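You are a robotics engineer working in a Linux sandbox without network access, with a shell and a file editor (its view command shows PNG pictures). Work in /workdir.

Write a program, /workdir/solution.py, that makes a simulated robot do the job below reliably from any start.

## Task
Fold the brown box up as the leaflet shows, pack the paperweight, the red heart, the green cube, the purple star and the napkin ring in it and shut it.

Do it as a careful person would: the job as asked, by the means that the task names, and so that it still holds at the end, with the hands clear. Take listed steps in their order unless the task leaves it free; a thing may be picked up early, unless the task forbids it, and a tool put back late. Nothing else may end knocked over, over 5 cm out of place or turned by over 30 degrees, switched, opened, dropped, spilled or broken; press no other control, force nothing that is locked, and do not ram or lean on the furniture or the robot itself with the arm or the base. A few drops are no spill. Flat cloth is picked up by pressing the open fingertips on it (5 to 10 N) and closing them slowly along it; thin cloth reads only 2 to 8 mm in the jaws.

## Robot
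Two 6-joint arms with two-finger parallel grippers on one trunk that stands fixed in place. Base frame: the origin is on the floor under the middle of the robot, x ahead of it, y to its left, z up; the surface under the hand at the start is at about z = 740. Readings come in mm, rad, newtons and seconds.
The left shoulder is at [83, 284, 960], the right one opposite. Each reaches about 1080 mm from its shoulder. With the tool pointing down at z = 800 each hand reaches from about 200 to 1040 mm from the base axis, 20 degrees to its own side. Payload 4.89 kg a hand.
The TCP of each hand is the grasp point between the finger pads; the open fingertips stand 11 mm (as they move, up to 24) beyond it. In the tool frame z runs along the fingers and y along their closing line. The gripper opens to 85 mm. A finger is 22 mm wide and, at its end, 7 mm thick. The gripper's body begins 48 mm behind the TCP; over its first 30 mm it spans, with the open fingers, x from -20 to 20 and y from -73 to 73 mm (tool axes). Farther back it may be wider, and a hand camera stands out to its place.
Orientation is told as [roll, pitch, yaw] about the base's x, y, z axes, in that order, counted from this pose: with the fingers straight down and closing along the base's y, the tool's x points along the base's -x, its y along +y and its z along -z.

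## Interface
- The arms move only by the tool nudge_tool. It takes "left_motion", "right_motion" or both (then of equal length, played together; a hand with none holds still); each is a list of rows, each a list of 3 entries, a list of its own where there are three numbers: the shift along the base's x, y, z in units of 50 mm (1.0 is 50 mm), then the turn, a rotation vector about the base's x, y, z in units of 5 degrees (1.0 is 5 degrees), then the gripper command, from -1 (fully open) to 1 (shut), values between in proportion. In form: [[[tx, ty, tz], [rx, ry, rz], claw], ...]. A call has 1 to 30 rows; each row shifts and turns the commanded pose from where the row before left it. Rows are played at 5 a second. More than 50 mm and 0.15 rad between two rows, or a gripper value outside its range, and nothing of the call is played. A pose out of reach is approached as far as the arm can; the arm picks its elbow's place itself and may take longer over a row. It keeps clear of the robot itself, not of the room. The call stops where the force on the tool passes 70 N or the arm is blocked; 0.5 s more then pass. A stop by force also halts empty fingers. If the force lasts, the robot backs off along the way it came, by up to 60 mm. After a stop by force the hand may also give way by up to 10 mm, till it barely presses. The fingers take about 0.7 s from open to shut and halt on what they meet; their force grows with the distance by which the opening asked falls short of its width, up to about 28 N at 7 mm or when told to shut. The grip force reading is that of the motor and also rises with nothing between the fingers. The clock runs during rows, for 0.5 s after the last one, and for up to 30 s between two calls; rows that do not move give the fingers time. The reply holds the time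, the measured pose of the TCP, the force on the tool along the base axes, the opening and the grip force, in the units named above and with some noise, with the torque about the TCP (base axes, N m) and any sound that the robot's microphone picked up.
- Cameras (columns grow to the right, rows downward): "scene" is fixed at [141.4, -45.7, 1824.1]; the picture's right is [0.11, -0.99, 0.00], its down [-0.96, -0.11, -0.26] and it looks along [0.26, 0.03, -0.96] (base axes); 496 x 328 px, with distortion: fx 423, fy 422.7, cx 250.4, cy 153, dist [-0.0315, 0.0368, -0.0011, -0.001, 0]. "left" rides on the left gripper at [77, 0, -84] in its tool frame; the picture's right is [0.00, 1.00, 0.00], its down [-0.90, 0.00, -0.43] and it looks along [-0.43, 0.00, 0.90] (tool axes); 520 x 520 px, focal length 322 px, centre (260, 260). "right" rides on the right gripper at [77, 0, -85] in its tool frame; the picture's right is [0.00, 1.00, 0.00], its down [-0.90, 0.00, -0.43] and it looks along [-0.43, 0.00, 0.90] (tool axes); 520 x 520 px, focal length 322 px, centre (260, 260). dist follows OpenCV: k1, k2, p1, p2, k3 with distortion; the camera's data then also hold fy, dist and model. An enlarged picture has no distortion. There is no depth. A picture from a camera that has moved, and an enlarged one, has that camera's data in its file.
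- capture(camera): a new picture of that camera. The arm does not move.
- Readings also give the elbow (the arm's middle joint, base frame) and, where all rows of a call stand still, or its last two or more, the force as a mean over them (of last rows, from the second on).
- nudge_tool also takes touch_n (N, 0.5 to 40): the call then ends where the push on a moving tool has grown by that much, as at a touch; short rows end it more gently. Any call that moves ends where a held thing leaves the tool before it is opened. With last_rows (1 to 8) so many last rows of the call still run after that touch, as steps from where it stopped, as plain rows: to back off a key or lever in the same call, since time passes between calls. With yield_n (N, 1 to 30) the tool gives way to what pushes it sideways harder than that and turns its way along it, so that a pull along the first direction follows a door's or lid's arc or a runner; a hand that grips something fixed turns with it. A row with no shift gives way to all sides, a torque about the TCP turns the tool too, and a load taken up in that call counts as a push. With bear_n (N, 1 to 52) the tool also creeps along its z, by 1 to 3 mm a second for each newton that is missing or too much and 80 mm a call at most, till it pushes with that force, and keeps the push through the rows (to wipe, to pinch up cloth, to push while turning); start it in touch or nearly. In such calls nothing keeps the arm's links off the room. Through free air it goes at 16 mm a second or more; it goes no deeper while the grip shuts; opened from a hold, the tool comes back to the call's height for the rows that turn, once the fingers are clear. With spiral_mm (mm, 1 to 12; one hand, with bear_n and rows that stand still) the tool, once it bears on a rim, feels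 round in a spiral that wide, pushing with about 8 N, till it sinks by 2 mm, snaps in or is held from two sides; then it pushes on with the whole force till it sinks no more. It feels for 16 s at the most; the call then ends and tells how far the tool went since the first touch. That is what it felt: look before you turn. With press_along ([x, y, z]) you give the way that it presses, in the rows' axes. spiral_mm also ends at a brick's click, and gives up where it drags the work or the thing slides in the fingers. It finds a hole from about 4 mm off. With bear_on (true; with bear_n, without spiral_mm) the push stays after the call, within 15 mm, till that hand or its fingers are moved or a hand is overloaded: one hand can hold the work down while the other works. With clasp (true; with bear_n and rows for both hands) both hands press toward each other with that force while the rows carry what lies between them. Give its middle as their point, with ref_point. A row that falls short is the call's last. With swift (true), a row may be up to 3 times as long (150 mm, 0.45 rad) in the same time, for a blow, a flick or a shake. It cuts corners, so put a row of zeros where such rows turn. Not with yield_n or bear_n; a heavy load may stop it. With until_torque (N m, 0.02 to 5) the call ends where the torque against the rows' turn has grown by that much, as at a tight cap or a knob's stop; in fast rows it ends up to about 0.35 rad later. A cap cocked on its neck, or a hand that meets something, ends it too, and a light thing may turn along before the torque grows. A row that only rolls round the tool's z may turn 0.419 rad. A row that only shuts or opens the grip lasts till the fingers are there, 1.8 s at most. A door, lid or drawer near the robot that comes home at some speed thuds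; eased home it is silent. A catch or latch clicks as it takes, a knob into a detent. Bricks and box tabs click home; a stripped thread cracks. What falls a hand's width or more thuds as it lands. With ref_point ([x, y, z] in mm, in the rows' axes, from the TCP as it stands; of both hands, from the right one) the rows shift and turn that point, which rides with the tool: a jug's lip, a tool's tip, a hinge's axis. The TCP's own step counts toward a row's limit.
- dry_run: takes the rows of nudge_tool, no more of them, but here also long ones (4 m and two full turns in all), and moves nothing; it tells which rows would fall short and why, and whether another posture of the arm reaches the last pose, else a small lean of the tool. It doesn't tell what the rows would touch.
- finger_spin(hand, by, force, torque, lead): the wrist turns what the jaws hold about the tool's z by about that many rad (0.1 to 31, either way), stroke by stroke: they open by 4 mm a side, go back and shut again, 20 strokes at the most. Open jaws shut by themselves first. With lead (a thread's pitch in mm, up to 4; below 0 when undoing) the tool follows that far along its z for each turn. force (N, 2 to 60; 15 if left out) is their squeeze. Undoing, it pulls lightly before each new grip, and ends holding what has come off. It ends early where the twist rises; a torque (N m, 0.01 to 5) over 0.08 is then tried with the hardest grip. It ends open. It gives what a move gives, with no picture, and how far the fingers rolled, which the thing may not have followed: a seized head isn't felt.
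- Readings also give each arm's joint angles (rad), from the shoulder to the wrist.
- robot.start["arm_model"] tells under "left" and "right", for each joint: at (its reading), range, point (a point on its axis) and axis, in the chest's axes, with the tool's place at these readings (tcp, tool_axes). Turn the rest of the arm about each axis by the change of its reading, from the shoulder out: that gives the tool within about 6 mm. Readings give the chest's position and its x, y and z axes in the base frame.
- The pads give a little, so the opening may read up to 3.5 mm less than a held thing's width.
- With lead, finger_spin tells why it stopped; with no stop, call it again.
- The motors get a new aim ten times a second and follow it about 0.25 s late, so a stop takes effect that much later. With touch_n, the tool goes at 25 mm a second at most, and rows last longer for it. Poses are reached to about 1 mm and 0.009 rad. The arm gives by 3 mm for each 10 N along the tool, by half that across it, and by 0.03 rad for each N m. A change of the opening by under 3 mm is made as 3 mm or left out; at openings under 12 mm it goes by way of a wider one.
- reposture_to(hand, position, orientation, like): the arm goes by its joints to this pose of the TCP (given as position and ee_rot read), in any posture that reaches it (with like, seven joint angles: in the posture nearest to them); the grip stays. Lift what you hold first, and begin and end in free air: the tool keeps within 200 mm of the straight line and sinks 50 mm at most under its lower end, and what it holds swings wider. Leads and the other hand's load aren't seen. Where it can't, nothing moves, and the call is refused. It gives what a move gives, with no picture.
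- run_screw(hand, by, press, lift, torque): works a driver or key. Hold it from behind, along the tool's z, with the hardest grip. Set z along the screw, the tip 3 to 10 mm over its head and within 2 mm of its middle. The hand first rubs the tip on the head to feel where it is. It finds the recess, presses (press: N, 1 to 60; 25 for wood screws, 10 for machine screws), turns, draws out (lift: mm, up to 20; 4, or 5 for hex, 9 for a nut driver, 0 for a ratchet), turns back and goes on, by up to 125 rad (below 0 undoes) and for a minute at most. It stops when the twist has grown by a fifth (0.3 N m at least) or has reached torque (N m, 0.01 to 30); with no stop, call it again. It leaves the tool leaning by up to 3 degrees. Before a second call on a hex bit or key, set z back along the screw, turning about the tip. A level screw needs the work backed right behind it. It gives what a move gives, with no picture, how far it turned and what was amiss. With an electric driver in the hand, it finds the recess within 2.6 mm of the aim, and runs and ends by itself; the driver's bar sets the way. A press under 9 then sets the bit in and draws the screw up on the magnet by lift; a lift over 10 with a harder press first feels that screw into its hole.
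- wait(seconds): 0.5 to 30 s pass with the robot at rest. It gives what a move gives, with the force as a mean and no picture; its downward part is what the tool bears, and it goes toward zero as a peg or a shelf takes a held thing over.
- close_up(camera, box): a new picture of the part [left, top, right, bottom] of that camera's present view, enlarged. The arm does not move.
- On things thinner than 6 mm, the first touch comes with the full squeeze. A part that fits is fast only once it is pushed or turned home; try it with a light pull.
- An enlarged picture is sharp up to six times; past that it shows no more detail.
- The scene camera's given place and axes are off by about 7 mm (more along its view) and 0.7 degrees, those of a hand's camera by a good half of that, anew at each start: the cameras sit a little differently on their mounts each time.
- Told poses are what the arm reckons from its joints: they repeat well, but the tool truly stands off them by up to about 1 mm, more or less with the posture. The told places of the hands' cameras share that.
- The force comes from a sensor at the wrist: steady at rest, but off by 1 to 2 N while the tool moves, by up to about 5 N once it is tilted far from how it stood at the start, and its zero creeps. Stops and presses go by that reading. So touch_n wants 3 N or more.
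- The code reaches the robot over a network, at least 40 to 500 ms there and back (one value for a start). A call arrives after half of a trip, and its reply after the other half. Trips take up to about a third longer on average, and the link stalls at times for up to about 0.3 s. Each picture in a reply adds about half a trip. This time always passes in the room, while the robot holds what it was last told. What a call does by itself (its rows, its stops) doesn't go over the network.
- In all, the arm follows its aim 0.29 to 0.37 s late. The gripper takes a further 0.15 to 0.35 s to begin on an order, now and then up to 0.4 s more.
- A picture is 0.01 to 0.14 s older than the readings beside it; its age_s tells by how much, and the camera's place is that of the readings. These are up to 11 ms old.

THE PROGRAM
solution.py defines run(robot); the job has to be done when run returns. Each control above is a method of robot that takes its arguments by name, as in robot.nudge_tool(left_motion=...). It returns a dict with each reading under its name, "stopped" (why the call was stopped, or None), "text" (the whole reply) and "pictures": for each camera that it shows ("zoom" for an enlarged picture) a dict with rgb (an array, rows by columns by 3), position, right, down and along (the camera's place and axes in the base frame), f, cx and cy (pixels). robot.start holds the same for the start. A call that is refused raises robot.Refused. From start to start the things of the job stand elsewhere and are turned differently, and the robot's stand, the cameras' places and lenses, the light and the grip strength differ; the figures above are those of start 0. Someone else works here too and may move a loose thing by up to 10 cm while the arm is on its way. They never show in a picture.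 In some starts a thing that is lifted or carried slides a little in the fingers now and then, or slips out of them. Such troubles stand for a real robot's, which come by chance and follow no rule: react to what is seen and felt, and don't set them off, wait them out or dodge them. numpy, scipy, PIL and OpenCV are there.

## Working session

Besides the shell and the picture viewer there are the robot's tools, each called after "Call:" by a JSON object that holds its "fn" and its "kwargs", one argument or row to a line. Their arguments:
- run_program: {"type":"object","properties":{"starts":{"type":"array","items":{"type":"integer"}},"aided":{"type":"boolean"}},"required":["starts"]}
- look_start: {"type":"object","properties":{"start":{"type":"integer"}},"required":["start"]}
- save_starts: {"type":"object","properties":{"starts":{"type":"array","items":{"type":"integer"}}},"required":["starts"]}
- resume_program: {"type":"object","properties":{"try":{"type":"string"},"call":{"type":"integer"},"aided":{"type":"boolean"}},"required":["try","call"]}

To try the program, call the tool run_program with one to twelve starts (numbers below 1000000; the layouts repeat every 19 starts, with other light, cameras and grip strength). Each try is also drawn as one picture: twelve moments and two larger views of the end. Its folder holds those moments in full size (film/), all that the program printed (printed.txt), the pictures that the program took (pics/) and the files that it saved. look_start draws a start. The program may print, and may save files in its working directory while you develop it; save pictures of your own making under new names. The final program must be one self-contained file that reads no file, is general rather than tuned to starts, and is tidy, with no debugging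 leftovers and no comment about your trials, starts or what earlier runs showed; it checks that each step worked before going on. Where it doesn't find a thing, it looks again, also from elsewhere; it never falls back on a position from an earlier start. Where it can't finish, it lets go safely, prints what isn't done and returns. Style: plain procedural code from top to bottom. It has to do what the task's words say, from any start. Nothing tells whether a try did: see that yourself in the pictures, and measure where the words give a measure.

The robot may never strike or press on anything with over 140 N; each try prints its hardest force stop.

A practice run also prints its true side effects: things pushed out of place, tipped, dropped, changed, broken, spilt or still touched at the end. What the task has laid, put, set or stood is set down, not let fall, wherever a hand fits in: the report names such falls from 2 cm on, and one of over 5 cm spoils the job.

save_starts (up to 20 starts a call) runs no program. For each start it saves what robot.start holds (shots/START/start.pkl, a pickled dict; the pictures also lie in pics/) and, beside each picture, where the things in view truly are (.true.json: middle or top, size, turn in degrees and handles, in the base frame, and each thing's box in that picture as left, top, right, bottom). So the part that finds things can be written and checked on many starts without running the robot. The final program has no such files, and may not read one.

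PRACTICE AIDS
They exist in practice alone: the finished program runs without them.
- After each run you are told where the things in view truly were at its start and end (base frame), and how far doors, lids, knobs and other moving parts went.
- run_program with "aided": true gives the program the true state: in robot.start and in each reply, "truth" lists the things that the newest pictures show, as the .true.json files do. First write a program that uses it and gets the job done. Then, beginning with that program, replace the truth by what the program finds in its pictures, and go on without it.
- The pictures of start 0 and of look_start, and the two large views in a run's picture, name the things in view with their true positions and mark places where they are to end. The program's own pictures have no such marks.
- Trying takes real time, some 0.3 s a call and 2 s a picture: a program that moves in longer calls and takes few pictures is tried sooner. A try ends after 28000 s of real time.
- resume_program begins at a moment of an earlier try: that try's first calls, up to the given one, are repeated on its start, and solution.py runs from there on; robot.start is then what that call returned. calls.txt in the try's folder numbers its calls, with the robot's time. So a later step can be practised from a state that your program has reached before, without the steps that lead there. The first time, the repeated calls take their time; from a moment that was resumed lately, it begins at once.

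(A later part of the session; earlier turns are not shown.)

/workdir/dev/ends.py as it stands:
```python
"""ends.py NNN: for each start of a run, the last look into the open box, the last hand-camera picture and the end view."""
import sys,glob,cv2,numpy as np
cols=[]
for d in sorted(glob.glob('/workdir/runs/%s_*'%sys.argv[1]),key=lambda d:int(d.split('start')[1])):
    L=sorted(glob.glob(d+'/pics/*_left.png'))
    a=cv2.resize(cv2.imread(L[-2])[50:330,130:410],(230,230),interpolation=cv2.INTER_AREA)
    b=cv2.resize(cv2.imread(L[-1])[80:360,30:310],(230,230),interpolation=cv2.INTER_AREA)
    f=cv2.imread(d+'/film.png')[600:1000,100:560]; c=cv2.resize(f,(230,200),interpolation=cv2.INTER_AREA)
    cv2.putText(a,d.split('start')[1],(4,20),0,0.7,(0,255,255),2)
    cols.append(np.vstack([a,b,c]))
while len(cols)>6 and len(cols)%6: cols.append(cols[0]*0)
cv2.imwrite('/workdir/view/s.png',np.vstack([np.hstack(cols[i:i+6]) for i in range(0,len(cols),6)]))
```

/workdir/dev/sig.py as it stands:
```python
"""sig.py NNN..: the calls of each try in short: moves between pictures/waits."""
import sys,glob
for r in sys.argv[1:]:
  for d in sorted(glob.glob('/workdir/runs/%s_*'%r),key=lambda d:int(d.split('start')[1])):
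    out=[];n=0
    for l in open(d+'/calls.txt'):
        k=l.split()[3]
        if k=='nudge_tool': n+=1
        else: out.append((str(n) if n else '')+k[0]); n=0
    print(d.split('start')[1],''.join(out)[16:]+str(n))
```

View /workdir/view/s.png

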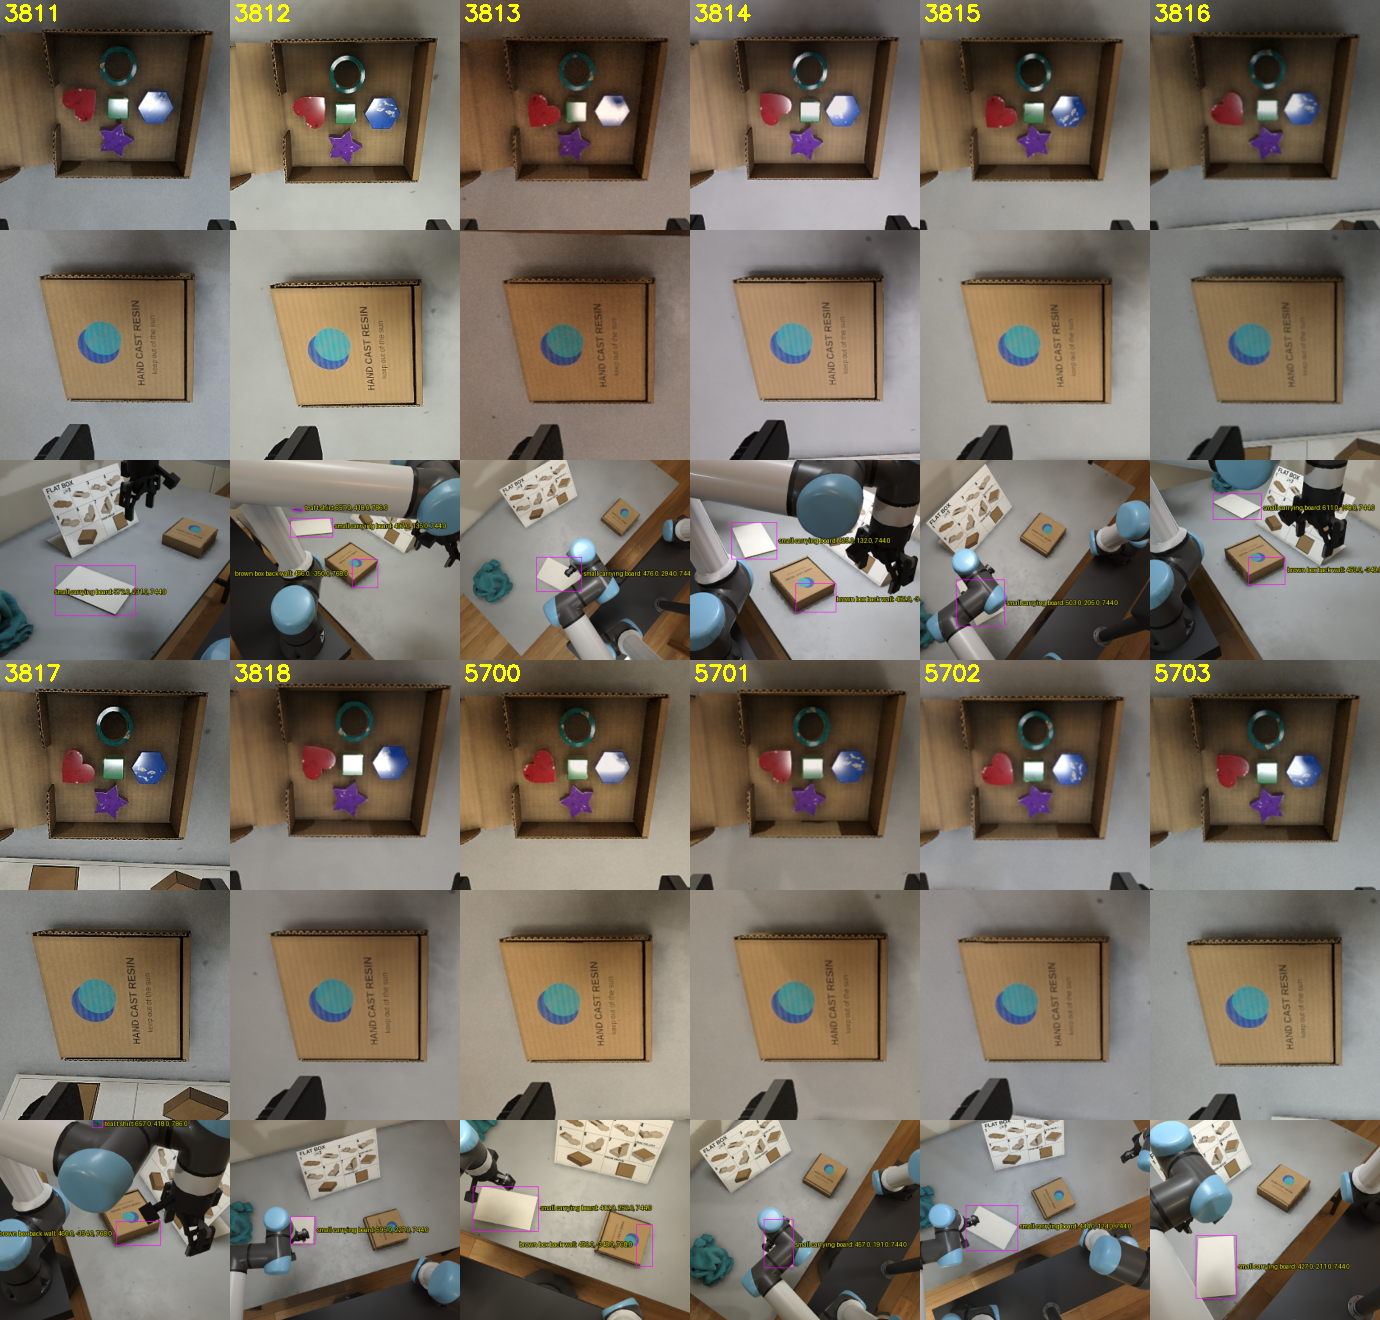

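```bash
cd /workdir && python3 - <<'E'
import glob,cv2,numpy as np
rows=[]
for s in (3811,3814,3816,3817):
    d='runs/086_start%d'%s
    calls=[l.split() for l in open(d+'/calls.txt')]
    fs=[f for f in sorted(glob.glob(d+'/pics/*.png')) if '/000_' not in f]
    caps=[i for i,c in enumerate(calls) if c[3]=='capture']
    for k in range(30,len(caps)):
        gap=caps[k]-caps[k-1]-1
        if gap in (6,7,8) and 'left' in fs[k]:
            ims=[cv2.resize(cv2.imread(f),(230,230),interpolation=cv2.INTER_AREA) for f in fs[k-1:k+5]]
            cv2.putText(ims[0],'%d #%d'%(s,caps[k]),(4,18),0,0.55,(0,255,255),2)
            rows.append(np.hstack(ims))
print(len(rows)); cv2.imwrite('view/s.png',np.vstack(rows))
E
```

```text
5
```

View /workdir/view/s.png

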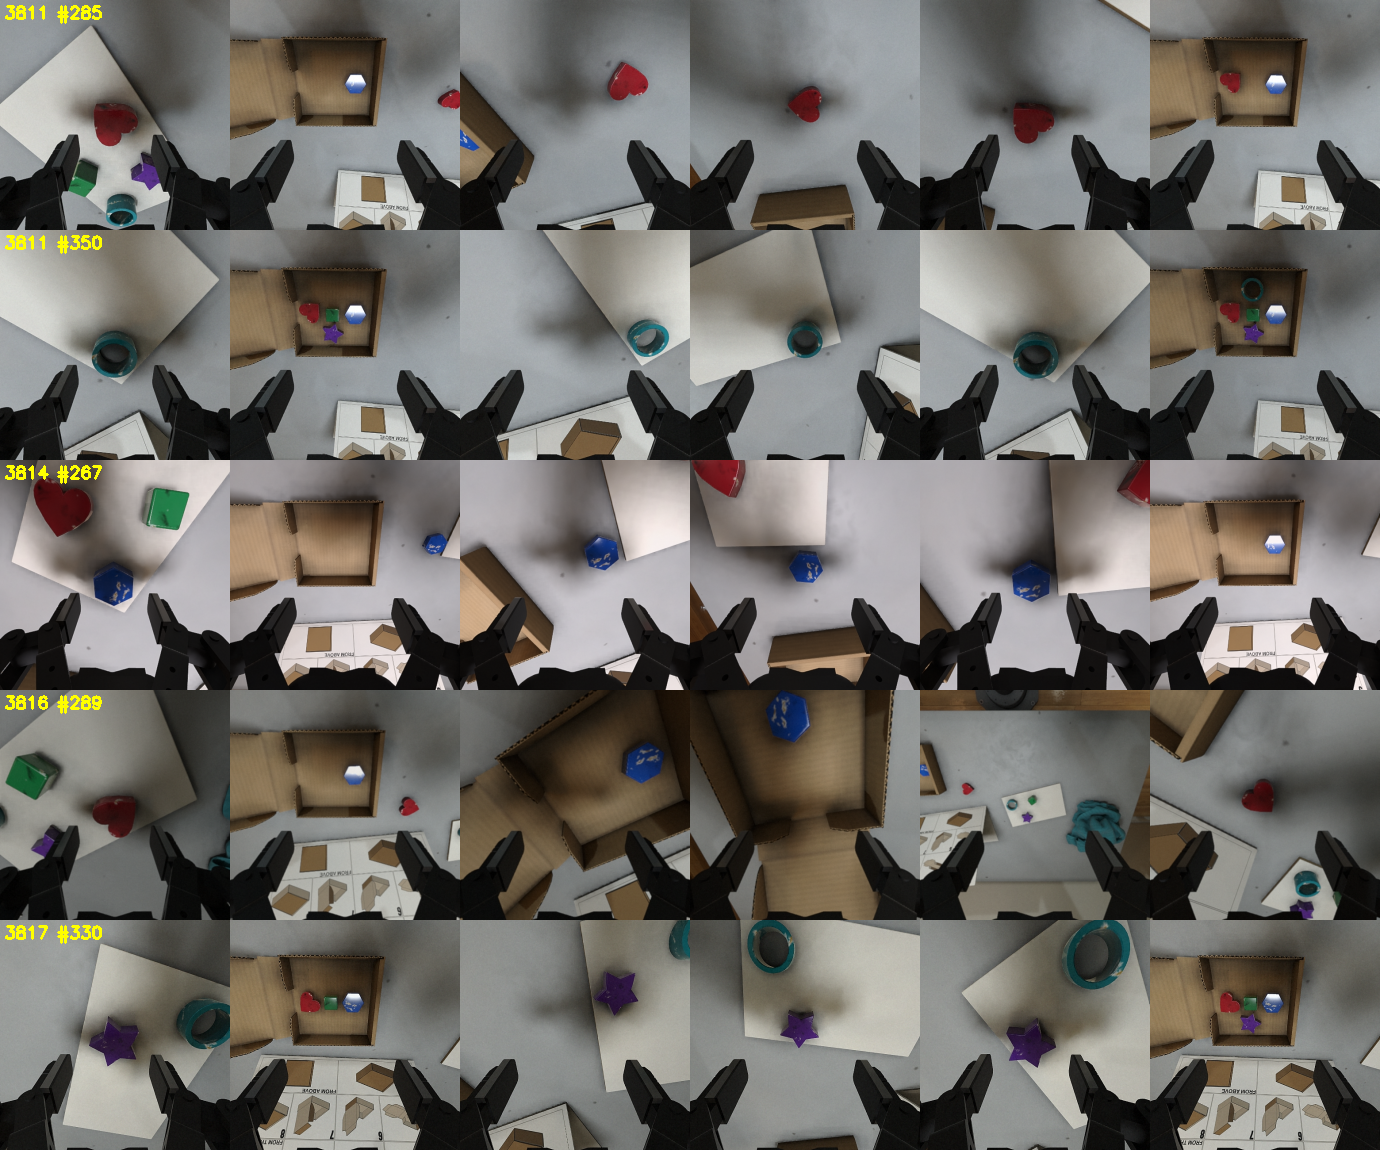

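```bash
cd /workdir; cmp solution.py dev/final_086.py && echo same
```

```text
same
```

Call:
{"fn": "run_program", "kwargs": {
  "starts": [5704,5705,5706,5707,5708,5709,5710,48271,163841,402653,715827,958463]
}}

```text
start 5704: the program ran to its end; ended at 880 s after 366 calls; force stops 0; side effects: none; picture: runs/087_start5704/film.png
truly, at the start (base frame, mm): brown box middle [436.0, -138.0, 741.0], turned 173.0 degrees; paperweight middle [501.0, 179.0, 757.0], turned -144.0 degrees; brown box inside top [436.0, -140.0, 743.0], turned 173.0 degrees; red heart middle [587.0, 189.0, 757.0], turned -133.0 degrees; green cube middle [553.0, 108.0, 762.0], turned -122.0 degrees; purple star middle [643.0, 117.0, 757.0], turned -111.0 degrees; napkin ring middle [605.0, 38.0, 759.0], turned -100.0 degrees; box leaflet middle [757.0, -275.0, 873.0], turned -84.0 degrees; teal t-shirt middle [657.0, 418.0, 786.0], its own corners (two of the hem, then the upper outer ends) [[662.0, 446.0, 786.0], [564.0, 408.0, 741.0], [640.0, 444.0, 741.0], [730.0, 299.0, 741.0]], the middle of its top edge [645.0, 389.0, 747.0], 12% lying open; brown box left back ear middle [534.0, -268.0, 741.0], turned to 0.0 degrees (shut 90.0, open 0.0); small carrying board middle [584.0, 131.0, 744.0], turned -144.0 degrees; brown box left side middle [548.0, -151.0, 741.0], turned to 0.0 degrees (shut 90.0, open 0.0); brown box left lid wing middle [510.0, -383.0, 741.0], turned to 0.0 degrees (shut 90.0, open 0.0); brown box back wall middle [422.0, -256.0, 741.0], turned to -0.0 degrees (shut 90.0, open 0.0); brown box lid middle [409.0, -368.0, 741.0], turned to 0.0 degrees (shut 90.0, open 0.0); brown box left front ear middle [562.0, -35.0, 741.0], turned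 to -0.0 degrees (shut 90.0, open 0.0)
truly, at the end (base frame, mm): brown box middle [457.0, -261.0, 741.0], turned -177.0 degrees; small carrying board middle [584.0, 131.0, 744.0], turned -144.0 degrees; brown box back wall middle [462.0, -354.0, 768.0], turned to 87.8 degrees (shut 90.0, open 0.0); teal t-shirt middle [657.0, 418.0, 786.0], its own corners (two of the hem, then the upper outer ends) [[662.0, 446.0, 786.0], [564.0, 408.0, 741.0], [640.0, 444.0, 741.0], [730.0, 299.0, 741.0]], the middle of its top edge [645.0, 389.0, 747.0], 12% lying open
truly, parts that move: brown box left back ear turns from 90 (shut) to 0 (open) degrees: 0 at the start, -24.2 to 158.3 on the way, 90.6 at the end; brown box left side turns from 90 (shut) to 0 (open) degrees: 0 at the start, 0 to 145.1 on the way, 89.4 at the end; brown box left lid wing turns from 90 (shut) to 0 (open) degrees: 0 at the start, 0 to 154.3 on the way, 90.1 at the end; brown box back wall turns from 90 (shut) to 0 (open) degrees: -0 at the start, -1.7 to 90.5 on the way, 87.8 at the end; brown box lid turns from 90 (shut) to 0 (open) degrees: 0 at the start, -1.4 to 92.7 on the way, 92.7 at the end; brown box left front ear turns from 90 (shut) to 0 (open) degrees: -0 at the start, -24.3 to 159.6 on the way, 89.6 at the end; brown box lid flap turns from 90 (shut) to 0 (open) degrees: 0 at the start, 0 to 106.9 on the way, 87.1 at the end; brown box right lid wing turns from 90 (shut) to 0 (open) degrees: 0 at the start, 0 to 153.8 on the way, 89.8 at the end
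The box is folded, packed and shut.

start 5705: the program ran to its end; ended at 975 s after 363 calls; force stops 0; side effects: none; picture: runs/087_start5705/film.png
truly, at the start (base frame, mm): brown box middle [496.0, -262.0, 741.0], turned 155.0 degrees; paperweight middle [507.0, 262.0, 757.0], turned 178.0 degrees; brown box inside top [495.0, -263.0, 743.0], turned 155.0 degrees; red heart middle [581.0, 216.0, 757.0], turned -171.0 degrees; green cube middle [504.0, 174.0, 762.0], turned -160.0 degrees; purple star middle [579.0, 125.0, 757.0], turned -149.0 degrees; napkin ring middle [501.0, 86.0, 759.0], turned -138.0 degrees; brown box front wall middle [546.0, -155.0, 741.0], turned to -0.0 degrees (shut 90.0, open 0.0); brown box wall top middle [559.0, -128.0, 741.0], turned to -0.0 degrees (shut 90.0, open 0.0); small carrying board middle [542.0, 173.0, 744.0], turned 178.0 degrees; brown box right side middle [394.0, -214.0, 741.0], turned to 0.0 degrees (shut 90.0, open 0.0); brown box left side middle [598.0, -310.0, 741.0], turned to 0.0 degrees (shut 90.0, open 0.0); brown box inner wall middle [572.0, -101.0, 741.0], turned to -0.0 degrees (shut 90.0, open 0.0); brown box right front ear middle [444.0, -107.0, 741.0], turned to -0.0 degrees (shut 90.0, open 0.0); brown box left front ear middle [648.0, -204.0, 741.0], turned to -0.0 degrees (shut 90.0, open 0.0); brown box back wall middle [446.0, -369.0, 741.0], turned to -0.0 degrees (shut 90.0, open 0.0)
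truly, at the end (base frame, mm): brown box middle [451.0, -257.0, 741.0], turned -179.0 degrees; small carrying board middle [542.0, 173.0, 744.0], turned 178.0 degrees; brown box back wall middle [452.0, -349.0, 768.0], turned to 87.7 degrees (shut 90.0, open 0.0); brown box right back ear middle [395.0, -346.0, 768.0], turned to 89.6 degrees (shut 90.0, open 0.0)
truly, parts that move: brown box front wall turns from 90 (shut) to 0 (open) degrees: -0 at the start, -0 to 91.9 on the way, 89.5 at the end; brown box wall top turns from 90 (shut) to 0 (open) degrees: -0 at the start, -0 to 91.7 on the way, 85.9 at the end; brown box right side turns from 90 (shut) to 0 (open) degrees: 0 at the start, 0 to 142.6 on the way, 89.5 at the end; brown box left side turns from 90 (shut) to 0 (open) degrees: 0 at the start, 0 to 145 on the way, 89.5 at the end; brown box inner wall turns from 90 (shut) to 0 (open) degrees: -0 at the start, -1.4 to 123.8 on the way, 93.3 at the end; brown box right front ear turns from 90 (shut) to 0 (open) degrees: -0 at the start, -17.6 to 157.1 on the way, 89.6 at the end; brown box left front ear turns from 90 (shut) to 0 (open) degrees: -0 at the start, -24 to 157.9 on the way, 89.6 at the end; brown box back wall turns from 90 (shut) to 0 (open) degrees: -0 at the start, -0.4 to 90.6 on the way, 87.7 at the end
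The box is folded, packed and shut.

start 5706: the program ran to its end; ended at 929 s after 382 calls; force stops 0; side effects: none; picture: runs/087_start5706/film.png
truly, at the start (base frame, mm): brown box middle [458.0, -176.0, 741.0], turned 160.0 degrees; paperweight middle [431.0, 166.0, 757.0], turned 26.0 degrees; brown box inside top [457.0, -178.0, 743.0], turned 160.0 degrees; red heart middle [343.0, 171.0, 757.0], turned 37.0 degrees; green cube middle [392.0, 245.0, 762.0], turned 48.0 degrees; purple star middle [302.0, 252.0, 757.0], turned 59.0 degrees; napkin ring middle [353.0, 324.0, 759.0], turned 70.0 degrees; box leaflet middle [733.0, -212.0, 873.0], turned -99.0 degrees; brown box left front ear middle [604.0, -104.0, 741.0], turned to -0.0 degrees (shut 90.0, open 0.0); brown box left side middle [564.0, -214.0, 741.0], turned to -0.0 degrees (shut 90.0, open 0.0); brown box front wall middle [498.0, -65.0, 741.0], turned to -0.0 degrees (shut 90.0, open 0.0); brown box wall top middle [508.0, -37.0, 741.0], turned to -0.0 degrees (shut 90.0, open 0.0); brown box inner wall middle [518.0, -9.0, 741.0], turned to -0.0 degrees (shut 90.0, open 0.0); brown box right front ear middle [391.0, -27.0, 741.0], turned to -0.0 degrees (shut 90.0, open 0.0); brown box left back ear middle [525.0, -325.0, 741.0], turned to 0.0 degrees (shut 90.0, open 0.0); brown box right side middle [351.0, -138.0, 741.0], turned to -0.0 degrees (shut 90.0, open 0.0)
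truly, at the end (base frame, mm): brown box middle [450.0, -259.0, 741.0], turned -179.0 degrees; small carrying board middle [357.0, 228.0, 744.0], turned 26.0 degrees; brown box back wall middle [451.0, -352.0, 768.0], turned to 87.8 degrees (shut 90.0, open 0.0); brown box right back ear middle [393.0, -347.0, 768.0], turned to 90.5 degrees (shut 90.0, open 0.0)
truly, parts that move: brown box left front ear turns from 90 (shut) to 0 (open) degrees: -0 at the start, -27.9 to 158.7 on the way, 89.6 at the end; brown box left side turns from 90 (shut) to 0 (open) degrees: -0 at the start, -0 to 146.8 on the way, 89.6 at the end; brown box front wall turns from 90 (shut) to 0 (open) degrees: -0 at the start, -0.1 to 93 on the way, 89.5 at the end; brown box wall top turns from 90 (shut) to 0 (open) degrees: -0 at the start, -0 to 92 on the way, 86.7 at the end; brown box inner wall turns from 90 (shut) to 0 (open) degrees: -0 at the start, -0 to 122.9 on the way, 92.5 at the end; brown box right front ear turns from 90 (shut) to 0 (open) degrees: -0 at the start, -17.5 to 157.7 on the way, 89.6 at the end; brown box left back ear turns from 90 (shut) to 0 (open) degrees: 0 at the start, -27.9 to 158.9 on the way, 90.4 at the end; brown box right side turns from 90 (shut) to 0 (open) degrees: -0 at the start, -0 to 142.6 on the way, 89.6 at the end
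The box is folded, packed and shut.

start 5707: the program ran to its end; ended at 933 s after 381 calls; force stops 0; side effects: none; picture: runs/087_start5707/film.png
truly, at the start (base frame, mm): brown box middle [477.0, 54.0, 741.0], turned 178.0 degrees; paperweight middle [692.0, 328.0, 757.0], turned 70.0 degrees; brown box inside top [477.0, 53.0, 743.0], turned 178.0 degrees; red heart middle [626.0, 271.0, 757.0], turned 81.0 degrees; green cube middle [609.0, 358.0, 762.0], turned 92.0 degrees; purple star middle [539.0, 301.0, 757.0], turned 103.0 degrees; napkin ring middle [527.0, 388.0, 759.0], turned 114.0 degrees; brown box back wall middle [473.0, -64.0, 741.0], turned to -0.0 degrees (shut 90.0, open 0.0); brown box right side middle [364.0, 59.0, 741.0], turned to 0.0 degrees (shut 90.0, open 0.0); brown box left side middle [591.0, 50.0, 741.0], turned to 0.0 degrees (shut 90.0, open 0.0); brown box front wall middle [482.0, 173.0, 741.0], turned to -0.0 degrees (shut 90.0, open 0.0); brown box right back ear middle [360.0, -58.0, 741.0], turned to 0.0 degrees (shut 90.0, open 0.0); brown box left back ear middle [586.0, -68.0, 741.0], turned to 0.0 degrees (shut 90.0, open 0.0); brown box wall top middle [484.0, 202.0, 741.0], turned to -0.0 degrees (shut 90.0, open 0.0); brown box right front ear middle [369.0, 176.0, 741.0], turned to -0.0 degrees (shut 90.0, open 0.0); brown box left front ear middle [595.0, 167.0, 741.0], turned to -0.0 degrees (shut 90.0, open 0.0)
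truly, at the end (base frame, mm): brown box middle [450.0, -257.0, 741.0], turned -179.0 degrees; small carrying board middle [597.0, 324.0, 744.0], turned 70.0 degrees; brown box back wall middle [452.0, -350.0, 768.0], turned to 87.7 degrees (shut 90.0, open 0.0); brown box right back ear middle [395.0, -347.0, 768.0], turned to 89.6 degrees (shut 90.0, open 0.0)
truly, parts that move: brown box back wall turns from 90 (shut) to 0 (open) degrees: -0 at the start, -0.2 to 90.5 on the way, 87.7 at the end; brown box right side turns from 90 (shut) to 0 (open) degrees: 0 at the start, 0 to 144.7 on the way, 89.5 at the end; brown box left side turns from 90 (shut) to 0 (open) degrees: 0 at the start, 0 to 145.5 on the way, 89.5 at the end; brown box front wall turns from 90 (shut) to 0 (open) degrees: -0 at the start, -0 to 92.7 on the way, 89.5 at the end; brown box right back ear turns from 90 (shut) to 0 (open) degrees: 0 at the start, -23.2 to 159.4 on the way, 89.6 at the end; brown box left back ear turns from 90 (shut) to 0 (open) degrees: 0 at the start, -25.5 to 158.9 on the way, 89.5 at the end; brown box wall top turns from 90 (shut) to 0 (open) degrees: -0 at the start, -0.1 to 92.2 on the way, 86.6 at the end; brown box right front ear turns from 90 (shut) to 0 (open) degrees: -0 at the start, -23.2 to 159 on the way, 89.6 at the end
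The box is folded, packed and shut.

start 5708: the program ran to its end; ended at 1039 s after 371 calls; force stops 0; side effects: none; picture: runs/087_start5708/film.png
truly, at the start (base frame, mm): brown box middle [455.0, -165.0, 741.0], turned 165.0 degrees; paperweight middle [495.0, 196.0, 757.0], turned 89.0 degrees; brown box inside top [454.0, -167.0, 743.0], turned 165.0 degrees; red heart middle [451.0, 121.0, 757.0], turned 100.0 degrees; green cube middle [407.0, 197.0, 762.0], turned 111.0 degrees; purple star middle [360.0, 120.0, 757.0], turned 122.0 degrees; napkin ring middle [319.0, 198.0, 759.0], turned 133.0 degrees; teal t-shirt middle [657.0, 468.0, 786.0], its own corners (two of the hem, then the upper outer ends) [[662.0, 496.0, 786.0], [564.0, 458.0, 741.0], [640.0, 494.0, 741.0], [730.0, 349.0, 741.0]], the middle of its top edge [645.0, 439.0, 747.0], 12% lying open; brown box left side middle [564.0, -194.0, 741.0], turned to 0.0 degrees (shut 90.0, open 0.0); brown box left front ear middle [594.0, -80.0, 741.0], turned to -0.0 degrees (shut 90.0, open 0.0); brown box front wall middle [485.0, -50.0, 741.0], turned to -0.0 degrees (shut 90.0, open 0.0); brown box wall top middle [492.0, -22.0, 741.0], turned to -0.0 degrees (shut 90.0, open 0.0); brown box inner wall middle [500.0, 7.0, 741.0], turned to -0.0 degrees (shut 90.0, open 0.0); brown box left back ear middle [534.0, -307.0, 741.0], turned to 0.0 degrees (shut 90.0, open 0.0); box leaflet middle [817.0, -134.0, 873.0], turned -83.0 degrees; brown box back wall middle [425.0, -279.0, 741.0], turned to -0.0 degrees (shut 90.0, open 0.0)
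truly, at the end (base frame, mm): brown box middle [451.0, -262.0, 741.0], turned -179.0 degrees; small carrying board middle [406.0, 159.0, 744.0], turned 89.0 degrees; brown box back wall middle [452.0, -355.0, 768.0], turned to 87.9 degrees (shut 90.0, open 0.0); brown box right back ear middle [395.0, -350.0, 768.0], turned to 91.9 degrees (shut 90.0, open 0.0)
truly, parts that move: brown box left side turns from 90 (shut) to 0 (open) degrees: 0 at the start, 0 to 145.2 on the way, 89.3 at the end; brown box left front ear turns from 90 (shut) to 0 (open) degrees: -0 at the start, -24.6 to 160.5 on the way, 89.6 at the end; brown box front wall turns from 90 (shut) to 0 (open) degrees: -0 at the start, -0 to 91.8 on the way, 89.5 at the end; brown box wall top turns from 90 (shut) to 0 (open) degrees: -0 at the start, -0 to 91.9 on the way, 86.4 at the end; brown box inner wall turns from 90 (shut) to 0 (open) degrees: -0 at the start, -1.3 to 123.8 on the way, 92.8 at the end; brown box left back ear turns from 90 (shut) to 0 (open) degrees: 0 at the start, -24.5 to 157.5 on the way, 90.7 at the end; brown box back wall turns from 90 (shut) to 0 (open) degrees: -0 at the start, -0.2 to 90.5 on the way, 87.9 at the end; brown box lid flap turns from 90 (shut) to 0 (open) degrees: 0 at the start, 0 to 104.9 on the way, 87.2 at the end
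The box is folded, packed and shut.

start 5709: the program ran to its end; ended at 951 s after 391 calls; force stops 0; side effects: none; picture: runs/087_start5709/film.png
truly, at the start (base frame, mm): brown box middle [404.0, -183.0, 741.0], turned -173.0 degrees; paperweight middle [375.0, 76.0, 757.0], turned -77.0 degrees; brown box inside top [404.0, -185.0, 743.0], turned -173.0 degrees; red heart middle [400.0, 159.0, 757.0], turned -66.0 degrees; green cube middle [460.0, 95.0, 762.0], turned -55.0 degrees; purple star middle [488.0, 181.0, 757.0], turned -44.0 degrees; napkin ring middle [546.0, 115.0, 759.0], turned -33.0 degrees; brown box left side middle [516.0, -170.0, 741.0], turned to 0.0 degrees (shut 90.0, open 0.0); brown box left back ear middle [530.0, -287.0, 741.0], turned to 0.0 degrees (shut 90.0, open 0.0); teal t-shirt middle [707.0, 468.0, 786.0], its own corners (two of the hem, then the upper outer ends) [[712.0, 496.0, 786.0], [614.0, 458.0, 741.0], [690.0, 494.0, 741.0], [780.0, 349.0, 741.0]], the middle of its top edge [695.0, 439.0, 747.0], 12% lying open; brown box left front ear middle [503.0, -54.0, 741.0], turned to -0.0 degrees (shut 90.0, open 0.0); brown box back wall middle [418.0, -301.0, 741.0], turned to -0.0 degrees (shut 90.0, open 0.0); small carrying board middle [452.0, 132.0, 744.0], turned -77.0 degrees; brown box left lid wing middle [533.0, -405.0, 741.0], turned to 0.0 degrees (shut 90.0, open 0.0); brown box front wall middle [390.0, -66.0, 741.0], turned to -0.0 degrees (shut 90.0, open 0.0); box leaflet middle [875.0, -83.0, 873.0], turned -101.0 degrees
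truly, at the end (base frame, mm): brown box middle [456.0, -262.0, 741.0], turned -177.0 degrees; small carrying board middle [452.0, 132.0, 744.0], turned -77.0 degrees; brown box back wall middle [461.0, -354.0, 768.0], turned to 87.7 degrees (shut 90.0, open 0.0)
truly, parts that move: brown box left side turns from 90 (shut) to 0 (open) degrees: 0 at the start, 0 to 143.6 on the way, 89.4 at the end; brown box left back ear turns from 90 (shut) to 0 (open) degrees: 0 at the start, -20.3 to 157.6 on the way, 89.6 at the end; brown box left front ear turns from 90 (shut) to 0 (open) degrees: -0 at the start, -20.3 to 158.7 on the way, 89.6 at the end; brown box back wall turns from 90 (shut) to 0 (open) degrees: -0 at the start, -0.3 to 90.5 on the way, 87.7 at the end; brown box left lid wing turns from 90 (shut) to 0 (open) degrees: 0 at the start, 0 to 152.9 on the way, 89.2 at the end; brown box front wall turns from 90 (shut) to 0 (open) degrees: -0 at the start, -0 to 91.8 on the way, 89.5 at the end; brown box lid flap turns from 90 (shut) to 0 (open) degrees: 0 at the start, 0 to 106.1 on the way, 86.7 at the end; brown box lid turns from 90 (shut) to 0 (open) degrees: 0 at the start, -1.5 to 93.1 on the way, 93.1 at the end
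The box is folded, packed and shut.

start 5710: the program ran to its end; ended at 1039 s after 370 calls; force stops 0; side effects: none; picture: runs/087_start5710/film.png
truly, at the start (base frame, mm): brown box middle [499.0, -239.0, 741.0], turned 155.0 degrees; paperweight middle [390.0, 86.0, 757.0], turned -8.0 degrees; brown box inside top [499.0, -241.0, 743.0], turned 155.0 degrees; red heart middle [321.0, 140.0, 757.0], turned 3.0 degrees; green cube middle [403.0, 174.0, 762.0], turned 14.0 degrees; purple star middle [333.0, 230.0, 757.0], turned 25.0 degrees; napkin ring middle [415.0, 261.0, 759.0], turned 36.0 degrees; teal t-shirt middle [707.0, 468.0, 786.0], its own corners (two of the hem, then the upper outer ends) [[712.0, 496.0, 786.0], [614.0, 458.0, 741.0], [690.0, 494.0, 741.0], [780.0, 349.0, 741.0]], the middle of its top edge [695.0, 439.0, 747.0], 12% lying open; box leaflet middle [797.0, -198.0, 873.0], turned -77.0 degrees; brown box left side middle [602.0, -286.0, 741.0], turned to 0.0 degrees (shut 90.0, open 0.0); brown box left front ear middle [651.0, -179.0, 741.0], turned to -0.0 degrees (shut 90.0, open 0.0); brown box front wall middle [549.0, -132.0, 741.0], turned to -0.0 degrees (shut 90.0, open 0.0); brown box wall top middle [561.0, -104.0, 741.0], turned to -0.0 degrees (shut 90.0, open 0.0); brown box inner wall middle [573.0, -78.0, 741.0], turned to -0.0 degrees (shut 90.0, open 0.0); brown box left back ear middle [553.0, -393.0, 741.0], turned to 0.0 degrees (shut 90.0, open 0.0); brown box back wall middle [450.0, -347.0, 741.0], turned to -0.0 degrees (shut 90.0, open 0.0)
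truly, at the end (base frame, mm): brown box middle [453.0, -259.0, 741.0], turned -179.0 degrees; small carrying board middle [365.0, 179.0, 744.0], turned -8.0 degrees; brown box back wall middle [454.0, -352.0, 768.0], turned to 87.7 degrees (shut 90.0, open 0.0)
truly, parts that move: brown box left side turns from 90 (shut) to 0 (open) degrees: 0 at the start, 0 to 145.2 on the way, 89.5 at the end; brown box left front ear turns from 90 (shut) to 0 (open) degrees: -0 at the start, -24.7 to 158.2 on the way, 89.6 at the end; brown box front wall turns from 90 (shut) to 0 (open) degrees: -0 at the start, -0 to 93.2 on the way, 89.5 at the end; brown box wall top turns from 90 (shut) to 0 (open) degrees: -0 at the start, -0 to 91.6 on the way, 86.1 at the end; brown box inner wall turns from 90 (shut) to 0 (open) degrees: -0 at the start, -0 to 121.7 on the way, 93.1 at the end; brown box left back ear turns from 90 (shut) to 0 (open) degrees: 0 at the start, -24.7 to 157.2 on the way, 89.6 at the end; brown box back wall turns from 90 (shut) to 0 (open) degrees: -0 at the start, -0.2 to 90.5 on the way, 87.7 at the end; brown box lid flap turns from 90 (shut) to 0 (open) degrees: 0 at the start, 0 to 106.1 on the way, 86.2 at the end
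The box is folded, packed and shut.

start 48271: the program ran to its end; ended at 964 s after 370 calls; force stops 0; side effects: none; picture: runs/087_start48271/film.png
truly, at the start (base frame, mm): brown box middle [440.0, -99.0, 741.0], turned -148.0 degrees; paperweight middle [492.0, 177.0, 757.0], turned -79.0 degrees; brown box inside top [441.0, -100.0, 743.0], turned -148.0 degrees; red heart middle [521.0, 260.0, 757.0], turned -68.0 degrees; green cube middle [579.0, 193.0, 762.0], turned -57.0 degrees; purple star middle [610.0, 278.0, 757.0], turned -46.0 degrees; napkin ring middle [666.0, 209.0, 759.0], turned -35.0 degrees; teal t-shirt middle [707.0, 568.0, 786.0], its own corners (two of the hem, then the upper outer ends) [[712.0, 596.0, 786.0], [614.0, 558.0, 741.0], [690.0, 594.0, 741.0], [780.0, 449.0, 741.0]], the middle of its top edge [695.0, 539.0, 747.0], 12% lying open; brown box left side middle [536.0, -38.0, 741.0], turned to 0.0 degrees (shut 90.0, open 0.0); brown box left back ear middle [599.0, -138.0, 741.0], turned to 0.0 degrees (shut 90.0, open 0.0); brown box back wall middle [504.0, -199.0, 741.0], turned to -0.0 degrees (shut 90.0, open 0.0); brown box left front ear middle [473.0, 61.0, 741.0], turned to -0.0 degrees (shut 90.0, open 0.0); small carrying board middle [572.0, 231.0, 744.0], turned -79.0 degrees; box leaflet middle [841.0, -56.0, 873.0], turned -95.0 degrees; brown box front wall middle [377.0, 1.0, 741.0], turned to -0.0 degrees (shut 90.0, open 0.0); brown box left lid wing middle [653.0, -242.0, 741.0], turned to 0.0 degrees (shut 90.0, open 0.0)
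truly, at the end (base frame, mm): brown box middle [455.0, -257.0, 741.0], turned -176.0 degrees; small carrying board middle [572.0, 231.0, 744.0], turned -79.0 degrees; brown box right back ear middle [404.0, -349.0, 768.0], turned to 90.9 degrees (shut 90.0, open 0.0); brown box back wall middle [462.0, -350.0, 768.0], turned to 87.8 degrees (shut 90.0, open 0.0)
truly, parts that move: brown box left side turns from 90 (shut) to 0 (open) degrees: 0 at the start, 0 to 145.3 on the way, 89.4 at the end; brown box left back ear turns from 90 (shut) to 0 (open) degrees: 0 at the start, -24.8 to 156.4 on the way, 89.7 at the end; brown box back wall turns from 90 (shut) to 0 (open) degrees: -0 at the start, -0.1 to 90.5 on the way, 87.8 at the end; brown box left front ear turns from 90 (shut) to 0 (open) degrees: -0 at the start, -24.9 to 158.4 on the way, 89.6 at the end; brown box front wall turns from 90 (shut) to 0 (open) degrees: -0 at the start, -0 to 92.2 on the way, 89.5 at the end; brown box left lid wing turns from 90 (shut) to 0 (open) degrees: 0 at the start, 0 to 156.5 on the way, 91.6 at the end; brown box right lid wing turns from 90 (shut) to 0 (open) degrees: 0 at the start, 0 to 151.1 on the way, 88.4 at the end; brown box right side turns from 90 (shut) to 0 (open) degrees: -0 at the start, -0 to 141.1 on the way, 89.4 at the end
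The box is folded, packed and shut.

start 163841: the program ran to its end; ended at 867 s after 369 calls; force stops 0; side effects: none; picture: runs/087_start163841/film.png
truly, at the start (base frame, mm): brown box middle [436.0, -138.0, 741.0], turned 173.0 degrees; paperweight middle [501.0, 179.0, 757.0], turned -144.0 degrees; brown box inside top [436.0, -140.0, 743.0], turned 173.0 degrees; red heart middle [587.0, 190.0, 757.0], turned -133.0 degrees; green cube middle [553.0, 109.0, 762.0], turned -122.0 degrees; purple star middle [643.0, 117.0, 757.0], turned -111.0 degrees; napkin ring middle [605.0, 38.0, 759.0], turned -100.0 degrees; teal t-shirt middle [657.0, 418.0, 786.0], its own corners (two of the hem, then the upper outer ends) [[662.0, 446.0, 786.0], [564.0, 408.0, 741.0], [640.0, 445.0, 741.0], [730.0, 299.0, 741.0]], the middle of its top edge [645.0, 390.0, 747.0], 12% lying open; brown box left side middle [548.0, -151.0, 741.0], turned to 0.0 degrees (shut 90.0, open 0.0); box leaflet middle [757.0, -274.0, 873.0], turned -84.0 degrees; brown box left back ear middle [534.0, -268.0, 741.0], turned to 0.0 degrees (shut 90.0, open 0.0); brown box left front ear middle [562.0, -35.0, 741.0], turned to -0.0 degrees (shut 90.0, open 0.0); brown box back wall middle [422.0, -255.0, 741.0], turned to -0.0 degrees (shut 90.0, open 0.0); small carrying board middle [583.0, 131.0, 744.0], turned -144.0 degrees; brown box front wall middle [450.0, -20.0, 741.0], turned to -0.0 degrees (shut 90.0, open 0.0); brown box left lid wing middle [510.0, -383.0, 741.0], turned to 0.0 degrees (shut 90.0, open 0.0)
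truly, at the end (base frame, mm): brown box middle [455.0, -259.0, 741.0], turned -177.0 degrees; small carrying board middle [584.0, 131.0, 744.0], turned -144.0 degrees; brown box back wall middle [459.0, -352.0, 768.0], turned to 87.8 degrees (shut 90.0, open 0.0); teal t-shirt middle [657.0, 418.0, 786.0], its own corners (two of the hem, then the upper outer ends) [[662.0, 446.0, 786.0], [564.0, 408.0, 741.0], [640.0, 445.0, 741.0], [730.0, 299.0, 741.0]], the middle of its top edge [645.0, 390.0, 747.0], 12% lying open
truly, parts that move: brown box left side turns from 90 (shut) to 0 (open) degrees: 0 at the start, 0 to 145.2 on the way, 89.4 at the end; brown box left back ear turns from 90 (shut) to 0 (open) degrees: 0 at the start, -24.5 to 159.3 on the way, 90.7 at the end; brown box left front ear turns from 90 (shut) to 0 (open) degrees: -0 at the start, -24.5 to 159 on the way, 89.6 at the end; brown box back wall turns from 90 (shut) to 0 (open) degrees: -0 at the start, -0.2 to 90.5 on the way, 87.8 at the end; brown box front wall turns from 90 (shut) to 0 (open) degrees: -0 at the start, -0 to 93.1 on the way, 89.5 at the end; brown box left lid wing turns from 90 (shut) to 0 (open) degrees: 0 at the start, 0 to 154.9 on the way, 90.4 at the end; brown box lid flap turns from 90 (shut) to 0 (open) degrees: 0 at the start, 0 to 107 on the way, 86.6 at the end; brown box lid turns from 90 (shut) to 0 (open) degrees: 0 at the start, -1.3 to 93.3 on the way, 93.3 at the end
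The box is folded, packed and shut.

start 402653: the program ran to its end; ended at 934 s after 365 calls; force stops 0; side effects: none; picture: runs/087_start402653/film.png
truly, at the start (base frame, mm): brown box middle [496.0, -262.0, 741.0], turned 155.0 degrees; paperweight middle [507.0, 263.0, 757.0], turned 178.0 degrees; brown box inside top [495.0, -263.0, 743.0], turned 155.0 degrees; red heart middle [581.0, 217.0, 757.0], turned -171.0 degrees; green cube middle [504.0, 175.0, 762.0], turned -160.0 degrees; purple star middle [579.0, 126.0, 757.0], turned -149.0 degrees; napkin ring middle [500.0, 87.0, 759.0], turned -138.0 degrees; teal t-shirt middle [707.0, 469.0, 786.0], its own corners (two of the hem, then the upper outer ends) [[712.0, 496.0, 786.0], [614.0, 458.0, 741.0], [690.0, 495.0, 741.0], [780.0, 349.0, 741.0]], the middle of its top edge [695.0, 440.0, 747.0], 12% lying open; brown box left side middle [599.0, -310.0, 741.0], turned to 0.0 degrees (shut 90.0, open 0.0); box leaflet middle [793.0, -172.0, 873.0], turned -84.0 degrees; brown box left front ear middle [648.0, -203.0, 741.0], turned to -0.0 degrees (shut 90.0, open 0.0); brown box left back ear middle [548.0, -416.0, 741.0], turned to 0.0 degrees (shut 90.0, open 0.0); small carrying board middle [542.0, 173.0, 744.0], turned 178.0 degrees; brown box front wall middle [547.0, -155.0, 741.0], turned to -0.0 degrees (shut 90.0, open 0.0); brown box back wall middle [446.0, -369.0, 741.0], turned to -0.0 degrees (shut 90.0, open 0.0); brown box wall top middle [559.0, -128.0, 741.0], turned to -0.0 degrees (shut 90.0, open 0.0)
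truly, at the end (base frame, mm): brown box middle [450.0, -258.0, 741.0], turned -179.0 degrees; small carrying board middle [542.0, 173.0, 744.0], turned 178.0 degrees; brown box back wall middle [451.0, -351.0, 768.0], turned to 87.9 degrees (shut 90.0, open 0.0)
truly, parts that move: brown box left side turns from 90 (shut) to 0 (open) degrees: 0 at the start, 0 to 145.5 on the way, 89.5 at the end; brown box left front ear turns from 90 (shut) to 0 (open) degrees: -0 at the start, -25.5 to 159.1 on the way, 89.6 at the end; brown box left back ear turns from 90 (shut) to 0 (open) degrees: 0 at the start, -25.4 to 157.4 on the way, 90.6 at the end; brown box front wall turns from 90 (shut) to 0 (open) degrees: -0 at the start, -0 to 92.7 on the way, 89.5 at the end; brown box back wall turns from 90 (shut) to 0 (open) degrees: -0 at the start, -0.1 to 90.5 on the way, 87.9 at the end; brown box wall top turns from 90 (shut) to 0 (open) degrees: -0 at the start, -0 to 92 on the way, 86.5 at the end; brown box lid flap turns from 90 (shut) to 0 (open) degrees: 0 at the start, 0 to 104.6 on the way, 86.5 at the end; brown box left lid wing turns from 90 (shut) to 0 (open) degrees: 0 at the start, 0 to 154.9 on the way, 90.5 at the end
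The box is folded, packed and shut.

start 715827: the program ran to its end; ended at 935 s after 373 calls; force stops 0; side effects: none; picture: runs/087_start715827/film.png
truly, at the start (base frame, mm): brown box middle [413.0, -248.0, 741.0], turned -169.0 degrees; paperweight middle [491.0, 208.0, 757.0], turned 128.0 degrees; brown box inside top [414.0, -250.0, 743.0], turned -169.0 degrees; red heart middle [503.0, 121.0, 757.0], turned 139.0 degrees; green cube middle [421.0, 154.0, 762.0], turned 150.0 degrees; purple star middle [432.0, 64.0, 757.0], turned 161.0 degrees; napkin ring middle [351.0, 100.0, 759.0], turned 172.0 degrees; box leaflet middle [806.0, -243.0, 873.0], turned -100.0 degrees; small carrying board middle [444.0, 124.0, 744.0], turned 128.0 degrees; brown box left back ear middle [546.0, -343.0, 741.0], turned to 0.0 degrees (shut 90.0, open 0.0); brown box left side middle [525.0, -227.0, 741.0], turned to -0.0 degrees (shut 90.0, open 0.0); brown box left lid wing middle [558.0, -460.0, 741.0], turned to 0.0 degrees (shut 90.0, open 0.0); brown box left front ear middle [503.0, -112.0, 741.0], turned to -0.0 degrees (shut 90.0, open 0.0); teal t-shirt middle [707.0, 468.0, 786.0], its own corners (two of the hem, then the upper outer ends) [[712.0, 496.0, 786.0], [614.0, 458.0, 741.0], [690.0, 494.0, 741.0], [780.0, 349.0, 741.0]], the middle of its top edge [695.0, 439.0, 747.0], 12% lying open; brown box back wall middle [435.0, -364.0, 741.0], turned to -0.0 degrees (shut 90.0, open 0.0); brown box lid middle [456.0, -475.0, 741.0], turned to 0.0 degrees (shut 90.0, open 0.0)
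truly, at the end (base frame, mm): brown box middle [455.0, -256.0, 741.0], turned -177.0 degrees; small carrying board middle [444.0, 124.0, 744.0], turned 128.0 degrees; brown box right back ear middle [402.0, -347.0, 768.0], turned to 90.8 degrees (shut 90.0, open 0.0); brown box back wall middle [459.0, -349.0, 768.0], turned to 87.9 degrees (shut 90.0, open 0.0)
truly, parts that move: brown box left back ear turns from 90 (shut) to 0 (open) degrees: 0 at the start, -20.4 to 159.5 on the way, 91.7 at the end; brown box left side turns from 90 (shut) to 0 (open) degrees: -0 at the start, -0 to 143.7 on the way, 89.4 at the end; brown box left lid wing turns from 90 (shut) to 0 (open) degrees: 0 at the start, 0 to 155.1 on the way, 90.7 at the end; brown box left front ear turns from 90 (shut) to 0 (open) degrees: -0 at the start, -20.5 to 158.9 on the way, 89.6 at the end; brown box back wall turns from 90 (shut) to 0 (open) degrees: -0 at the start, -0.2 to 90.6 on the way, 87.9 at the end; brown box lid turns from 90 (shut) to 0 (open) degrees: 0 at the start, -1.6 to 92.7 on the way, 92.7 at the end; brown box lid flap turns from 90 (shut) to 0 (open) degrees: 0 at the start, 0 to 106.7 on the way, 87.1 at the end; brown box right lid wing turns from 90 (shut) to 0 (open) degrees: 0 at the start, 0 to 153.5 on the way, 89.8 at the end
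The box is folded, packed and shut.

start 958463: the program ran to its end; ended at 990 s after 373 calls; force stops 0; side effects: none; picture: runs/087_start958463/film.png
truly, at the start (base frame, mm): brown box middle [455.0, -165.0, 741.0], turned 165.0 degrees; paperweight middle [495.0, 196.0, 757.0], turned 89.0 degrees; brown box inside top [454.0, -167.0, 743.0], turned 165.0 degrees; red heart middle [451.0, 121.0, 757.0], turned 100.0 degrees; green cube middle [407.0, 197.0, 762.0], turned 111.0 degrees; purple star middle [360.0, 120.0, 757.0], turned 122.0 degrees; napkin ring middle [319.0, 198.0, 759.0], turned 133.0 degrees; teal t-shirt middle [657.0, 468.0, 786.0], its own corners (two of the hem, then the upper outer ends) [[662.0, 496.0, 786.0], [564.0, 458.0, 741.0], [640.0, 494.0, 741.0], [730.0, 349.0, 741.0]], the middle of its top edge [645.0, 439.0, 747.0], 12% lying open; brown box left side middle [564.0, -194.0, 741.0], turned to 0.0 degrees (shut 90.0, open 0.0); brown box left back ear middle [534.0, -307.0, 741.0], turned to 0.0 degrees (shut 90.0, open 0.0); box leaflet middle [817.0, -134.0, 873.0], turned -83.0 degrees; brown box left front ear middle [594.0, -80.0, 741.0], turned to -0.0 degrees (shut 90.0, open 0.0); brown box back wall middle [425.0, -279.0, 741.0], turned to -0.0 degrees (shut 90.0, open 0.0); brown box front wall middle [485.0, -50.0, 741.0], turned to -0.0 degrees (shut 90.0, open 0.0); brown box wall top middle [492.0, -22.0, 741.0], turned to -0.0 degrees (shut 90.0, open 0.0); brown box inner wall middle [500.0, 7.0, 741.0], turned to -0.0 degrees (shut 90.0, open 0.0)
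truly, at the end (base frame, mm): brown box middle [452.0, -260.0, 741.0], turned 180.0 degrees; small carrying board middle [406.0, 159.0, 744.0], turned 89.0 degrees; brown box back wall middle [452.0, -352.0, 768.0], turned to 87.9 degrees (shut 90.0, open 0.0)
truly, parts that move: brown box left side turns from 90 (shut) to 0 (open) degrees: 0 at the start, 0 to 146.8 on the way, 89.5 at the end; brown box left back ear turns from 90 (shut) to 0 (open) degrees: 0 at the start, -27.9 to 157.9 on the way, 91.1 at the end; brown box left front ear turns from 90 (shut) to 0 (open) degrees: -0 at the start, -27.9 to 158.1 on the way, 89.6 at the end; brown box back wall turns from 90 (shut) to 0 (open) degrees: -0 at the start, -0.1 to 90.6 on the way, 87.9 at the end; brown box front wall turns from 90 (shut) to 0 (open) degrees: -0 at the start, -0 to 93.3 on the way, 89.5 at the end; brown box wall top turns from 90 (shut) to 0 (open) degrees: -0 at the start, -0 to 91.9 on the way, 86.4 at the end; brown box inner wall turns from 90 (shut) to 0 (open) degrees: -0 at the start, -0 to 122.1 on the way, 92.8 at the end; brown box lid flap turns from 90 (shut) to 0 (open) degrees: 0 at the start, 0 to 107.3 on the way, 86.7 at the end
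The box is folded, packed and shut.
```

```bash
cd /workdir; python3 dev/ends.py 087; cp view/s.png view/e087.png; python3 dev/sig.py 087 | sed 's/ .*c4c8c2c/ /'; python3 - <<'E'
import glob,cv2,numpy as np
rows=[]
for d in sorted(glob.glob('runs/087_*')):
    calls=[l.split() for l in open(d+'/calls.txt')]
    fs=[f for f in sorted(glob.glob(d+'/pics/*.png')) if '/000_' not in f]
    caps=[i for i,c in enumerate(calls) if c[3]=='capture']
    for k in range(30,len(caps)-3):
        gap=caps[k]-caps[k-1]-1
        if gap not in (1,2,10) and 'left' in fs[k] and 'left' in fs[k-1]:
            ims=[cv2.resize(cv2.imread(f),(200,200),interpolation=cv2.INTER_AREA) for f in fs[k-1:k+5]]
            cv2.putText(ims[0],'%s #%d %d'%(d.split('start')[1],caps[k],gap),(4,18),0,0.55,(0,255,255),2)
            rows.append(np.hstack(ims))
print(len(rows)); cv2.imwrite('view/s.png',np.vstack(rows))
E
cmp solution.py dev/final_086.py && echo same
```

```text
5704 1c1c10c1c1c1c10c1c1c1c10c1c1c1c10c1c1c1c10c1c1c9w3w2c2c1
5705 1c1c10c1c1c1c10c1c1c1c10c1c1c1c10c1c1c1c10c1c1c9w3w2c2c1
5706 1c1c1c10c1c1c1c10c1c1c1c7c1c1c10c1c1c1c10c1c1c1c10c1c1c9w3w2c2c1
5707 1c1c10c1c1c1c10c1c1c1c7c1c1c1c10c1c1c1c10c1c1c1c11c1c1c9w3w2c2c1
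5708 1c1c10c1c1c1c1c1c1c10c1c1c1c10c1c1c1c10c1c1c1c10c1c1c9w3w2c2c1
5709 1c1c1c10c1c1c1c10c1c1c1c1c1c1c6c1c1c1c10c1c1c1c10c1c1c1c10c1c1c9w3w2c2c1
5710 1c1c1c10c1c1c1c10c1c1c1c10c1c1c1c10c1c1c1c10c1c1c9w3w2c2c1
48271 1c1c10c1c1c1c10c1c1c1c10c1c1c1c10c1c1c1c10c1c1c9w3w2c2c1
163841 1c1c10c1c1c1c10c1c1c1c10c1c1c1c10c1c1c1c10c1c1c9w3w2c2c1
402653 1c1c10c1c1c1c10c1c1c1c10c1c1c1c10c1c1c1c10c1c1c9w3w2c2c1
715827 1c1c10c1c1c1c10c1c1c1c1c1c10c1c1c1c10c1c1c1c10c1c1c9w3w2c2c1
958463 1c1c10c1c1c1c1c1c1c10c1c1c1c10c1c1c1c10c1c1c1c10c1c1c9w3w2c2c1
4
same
```

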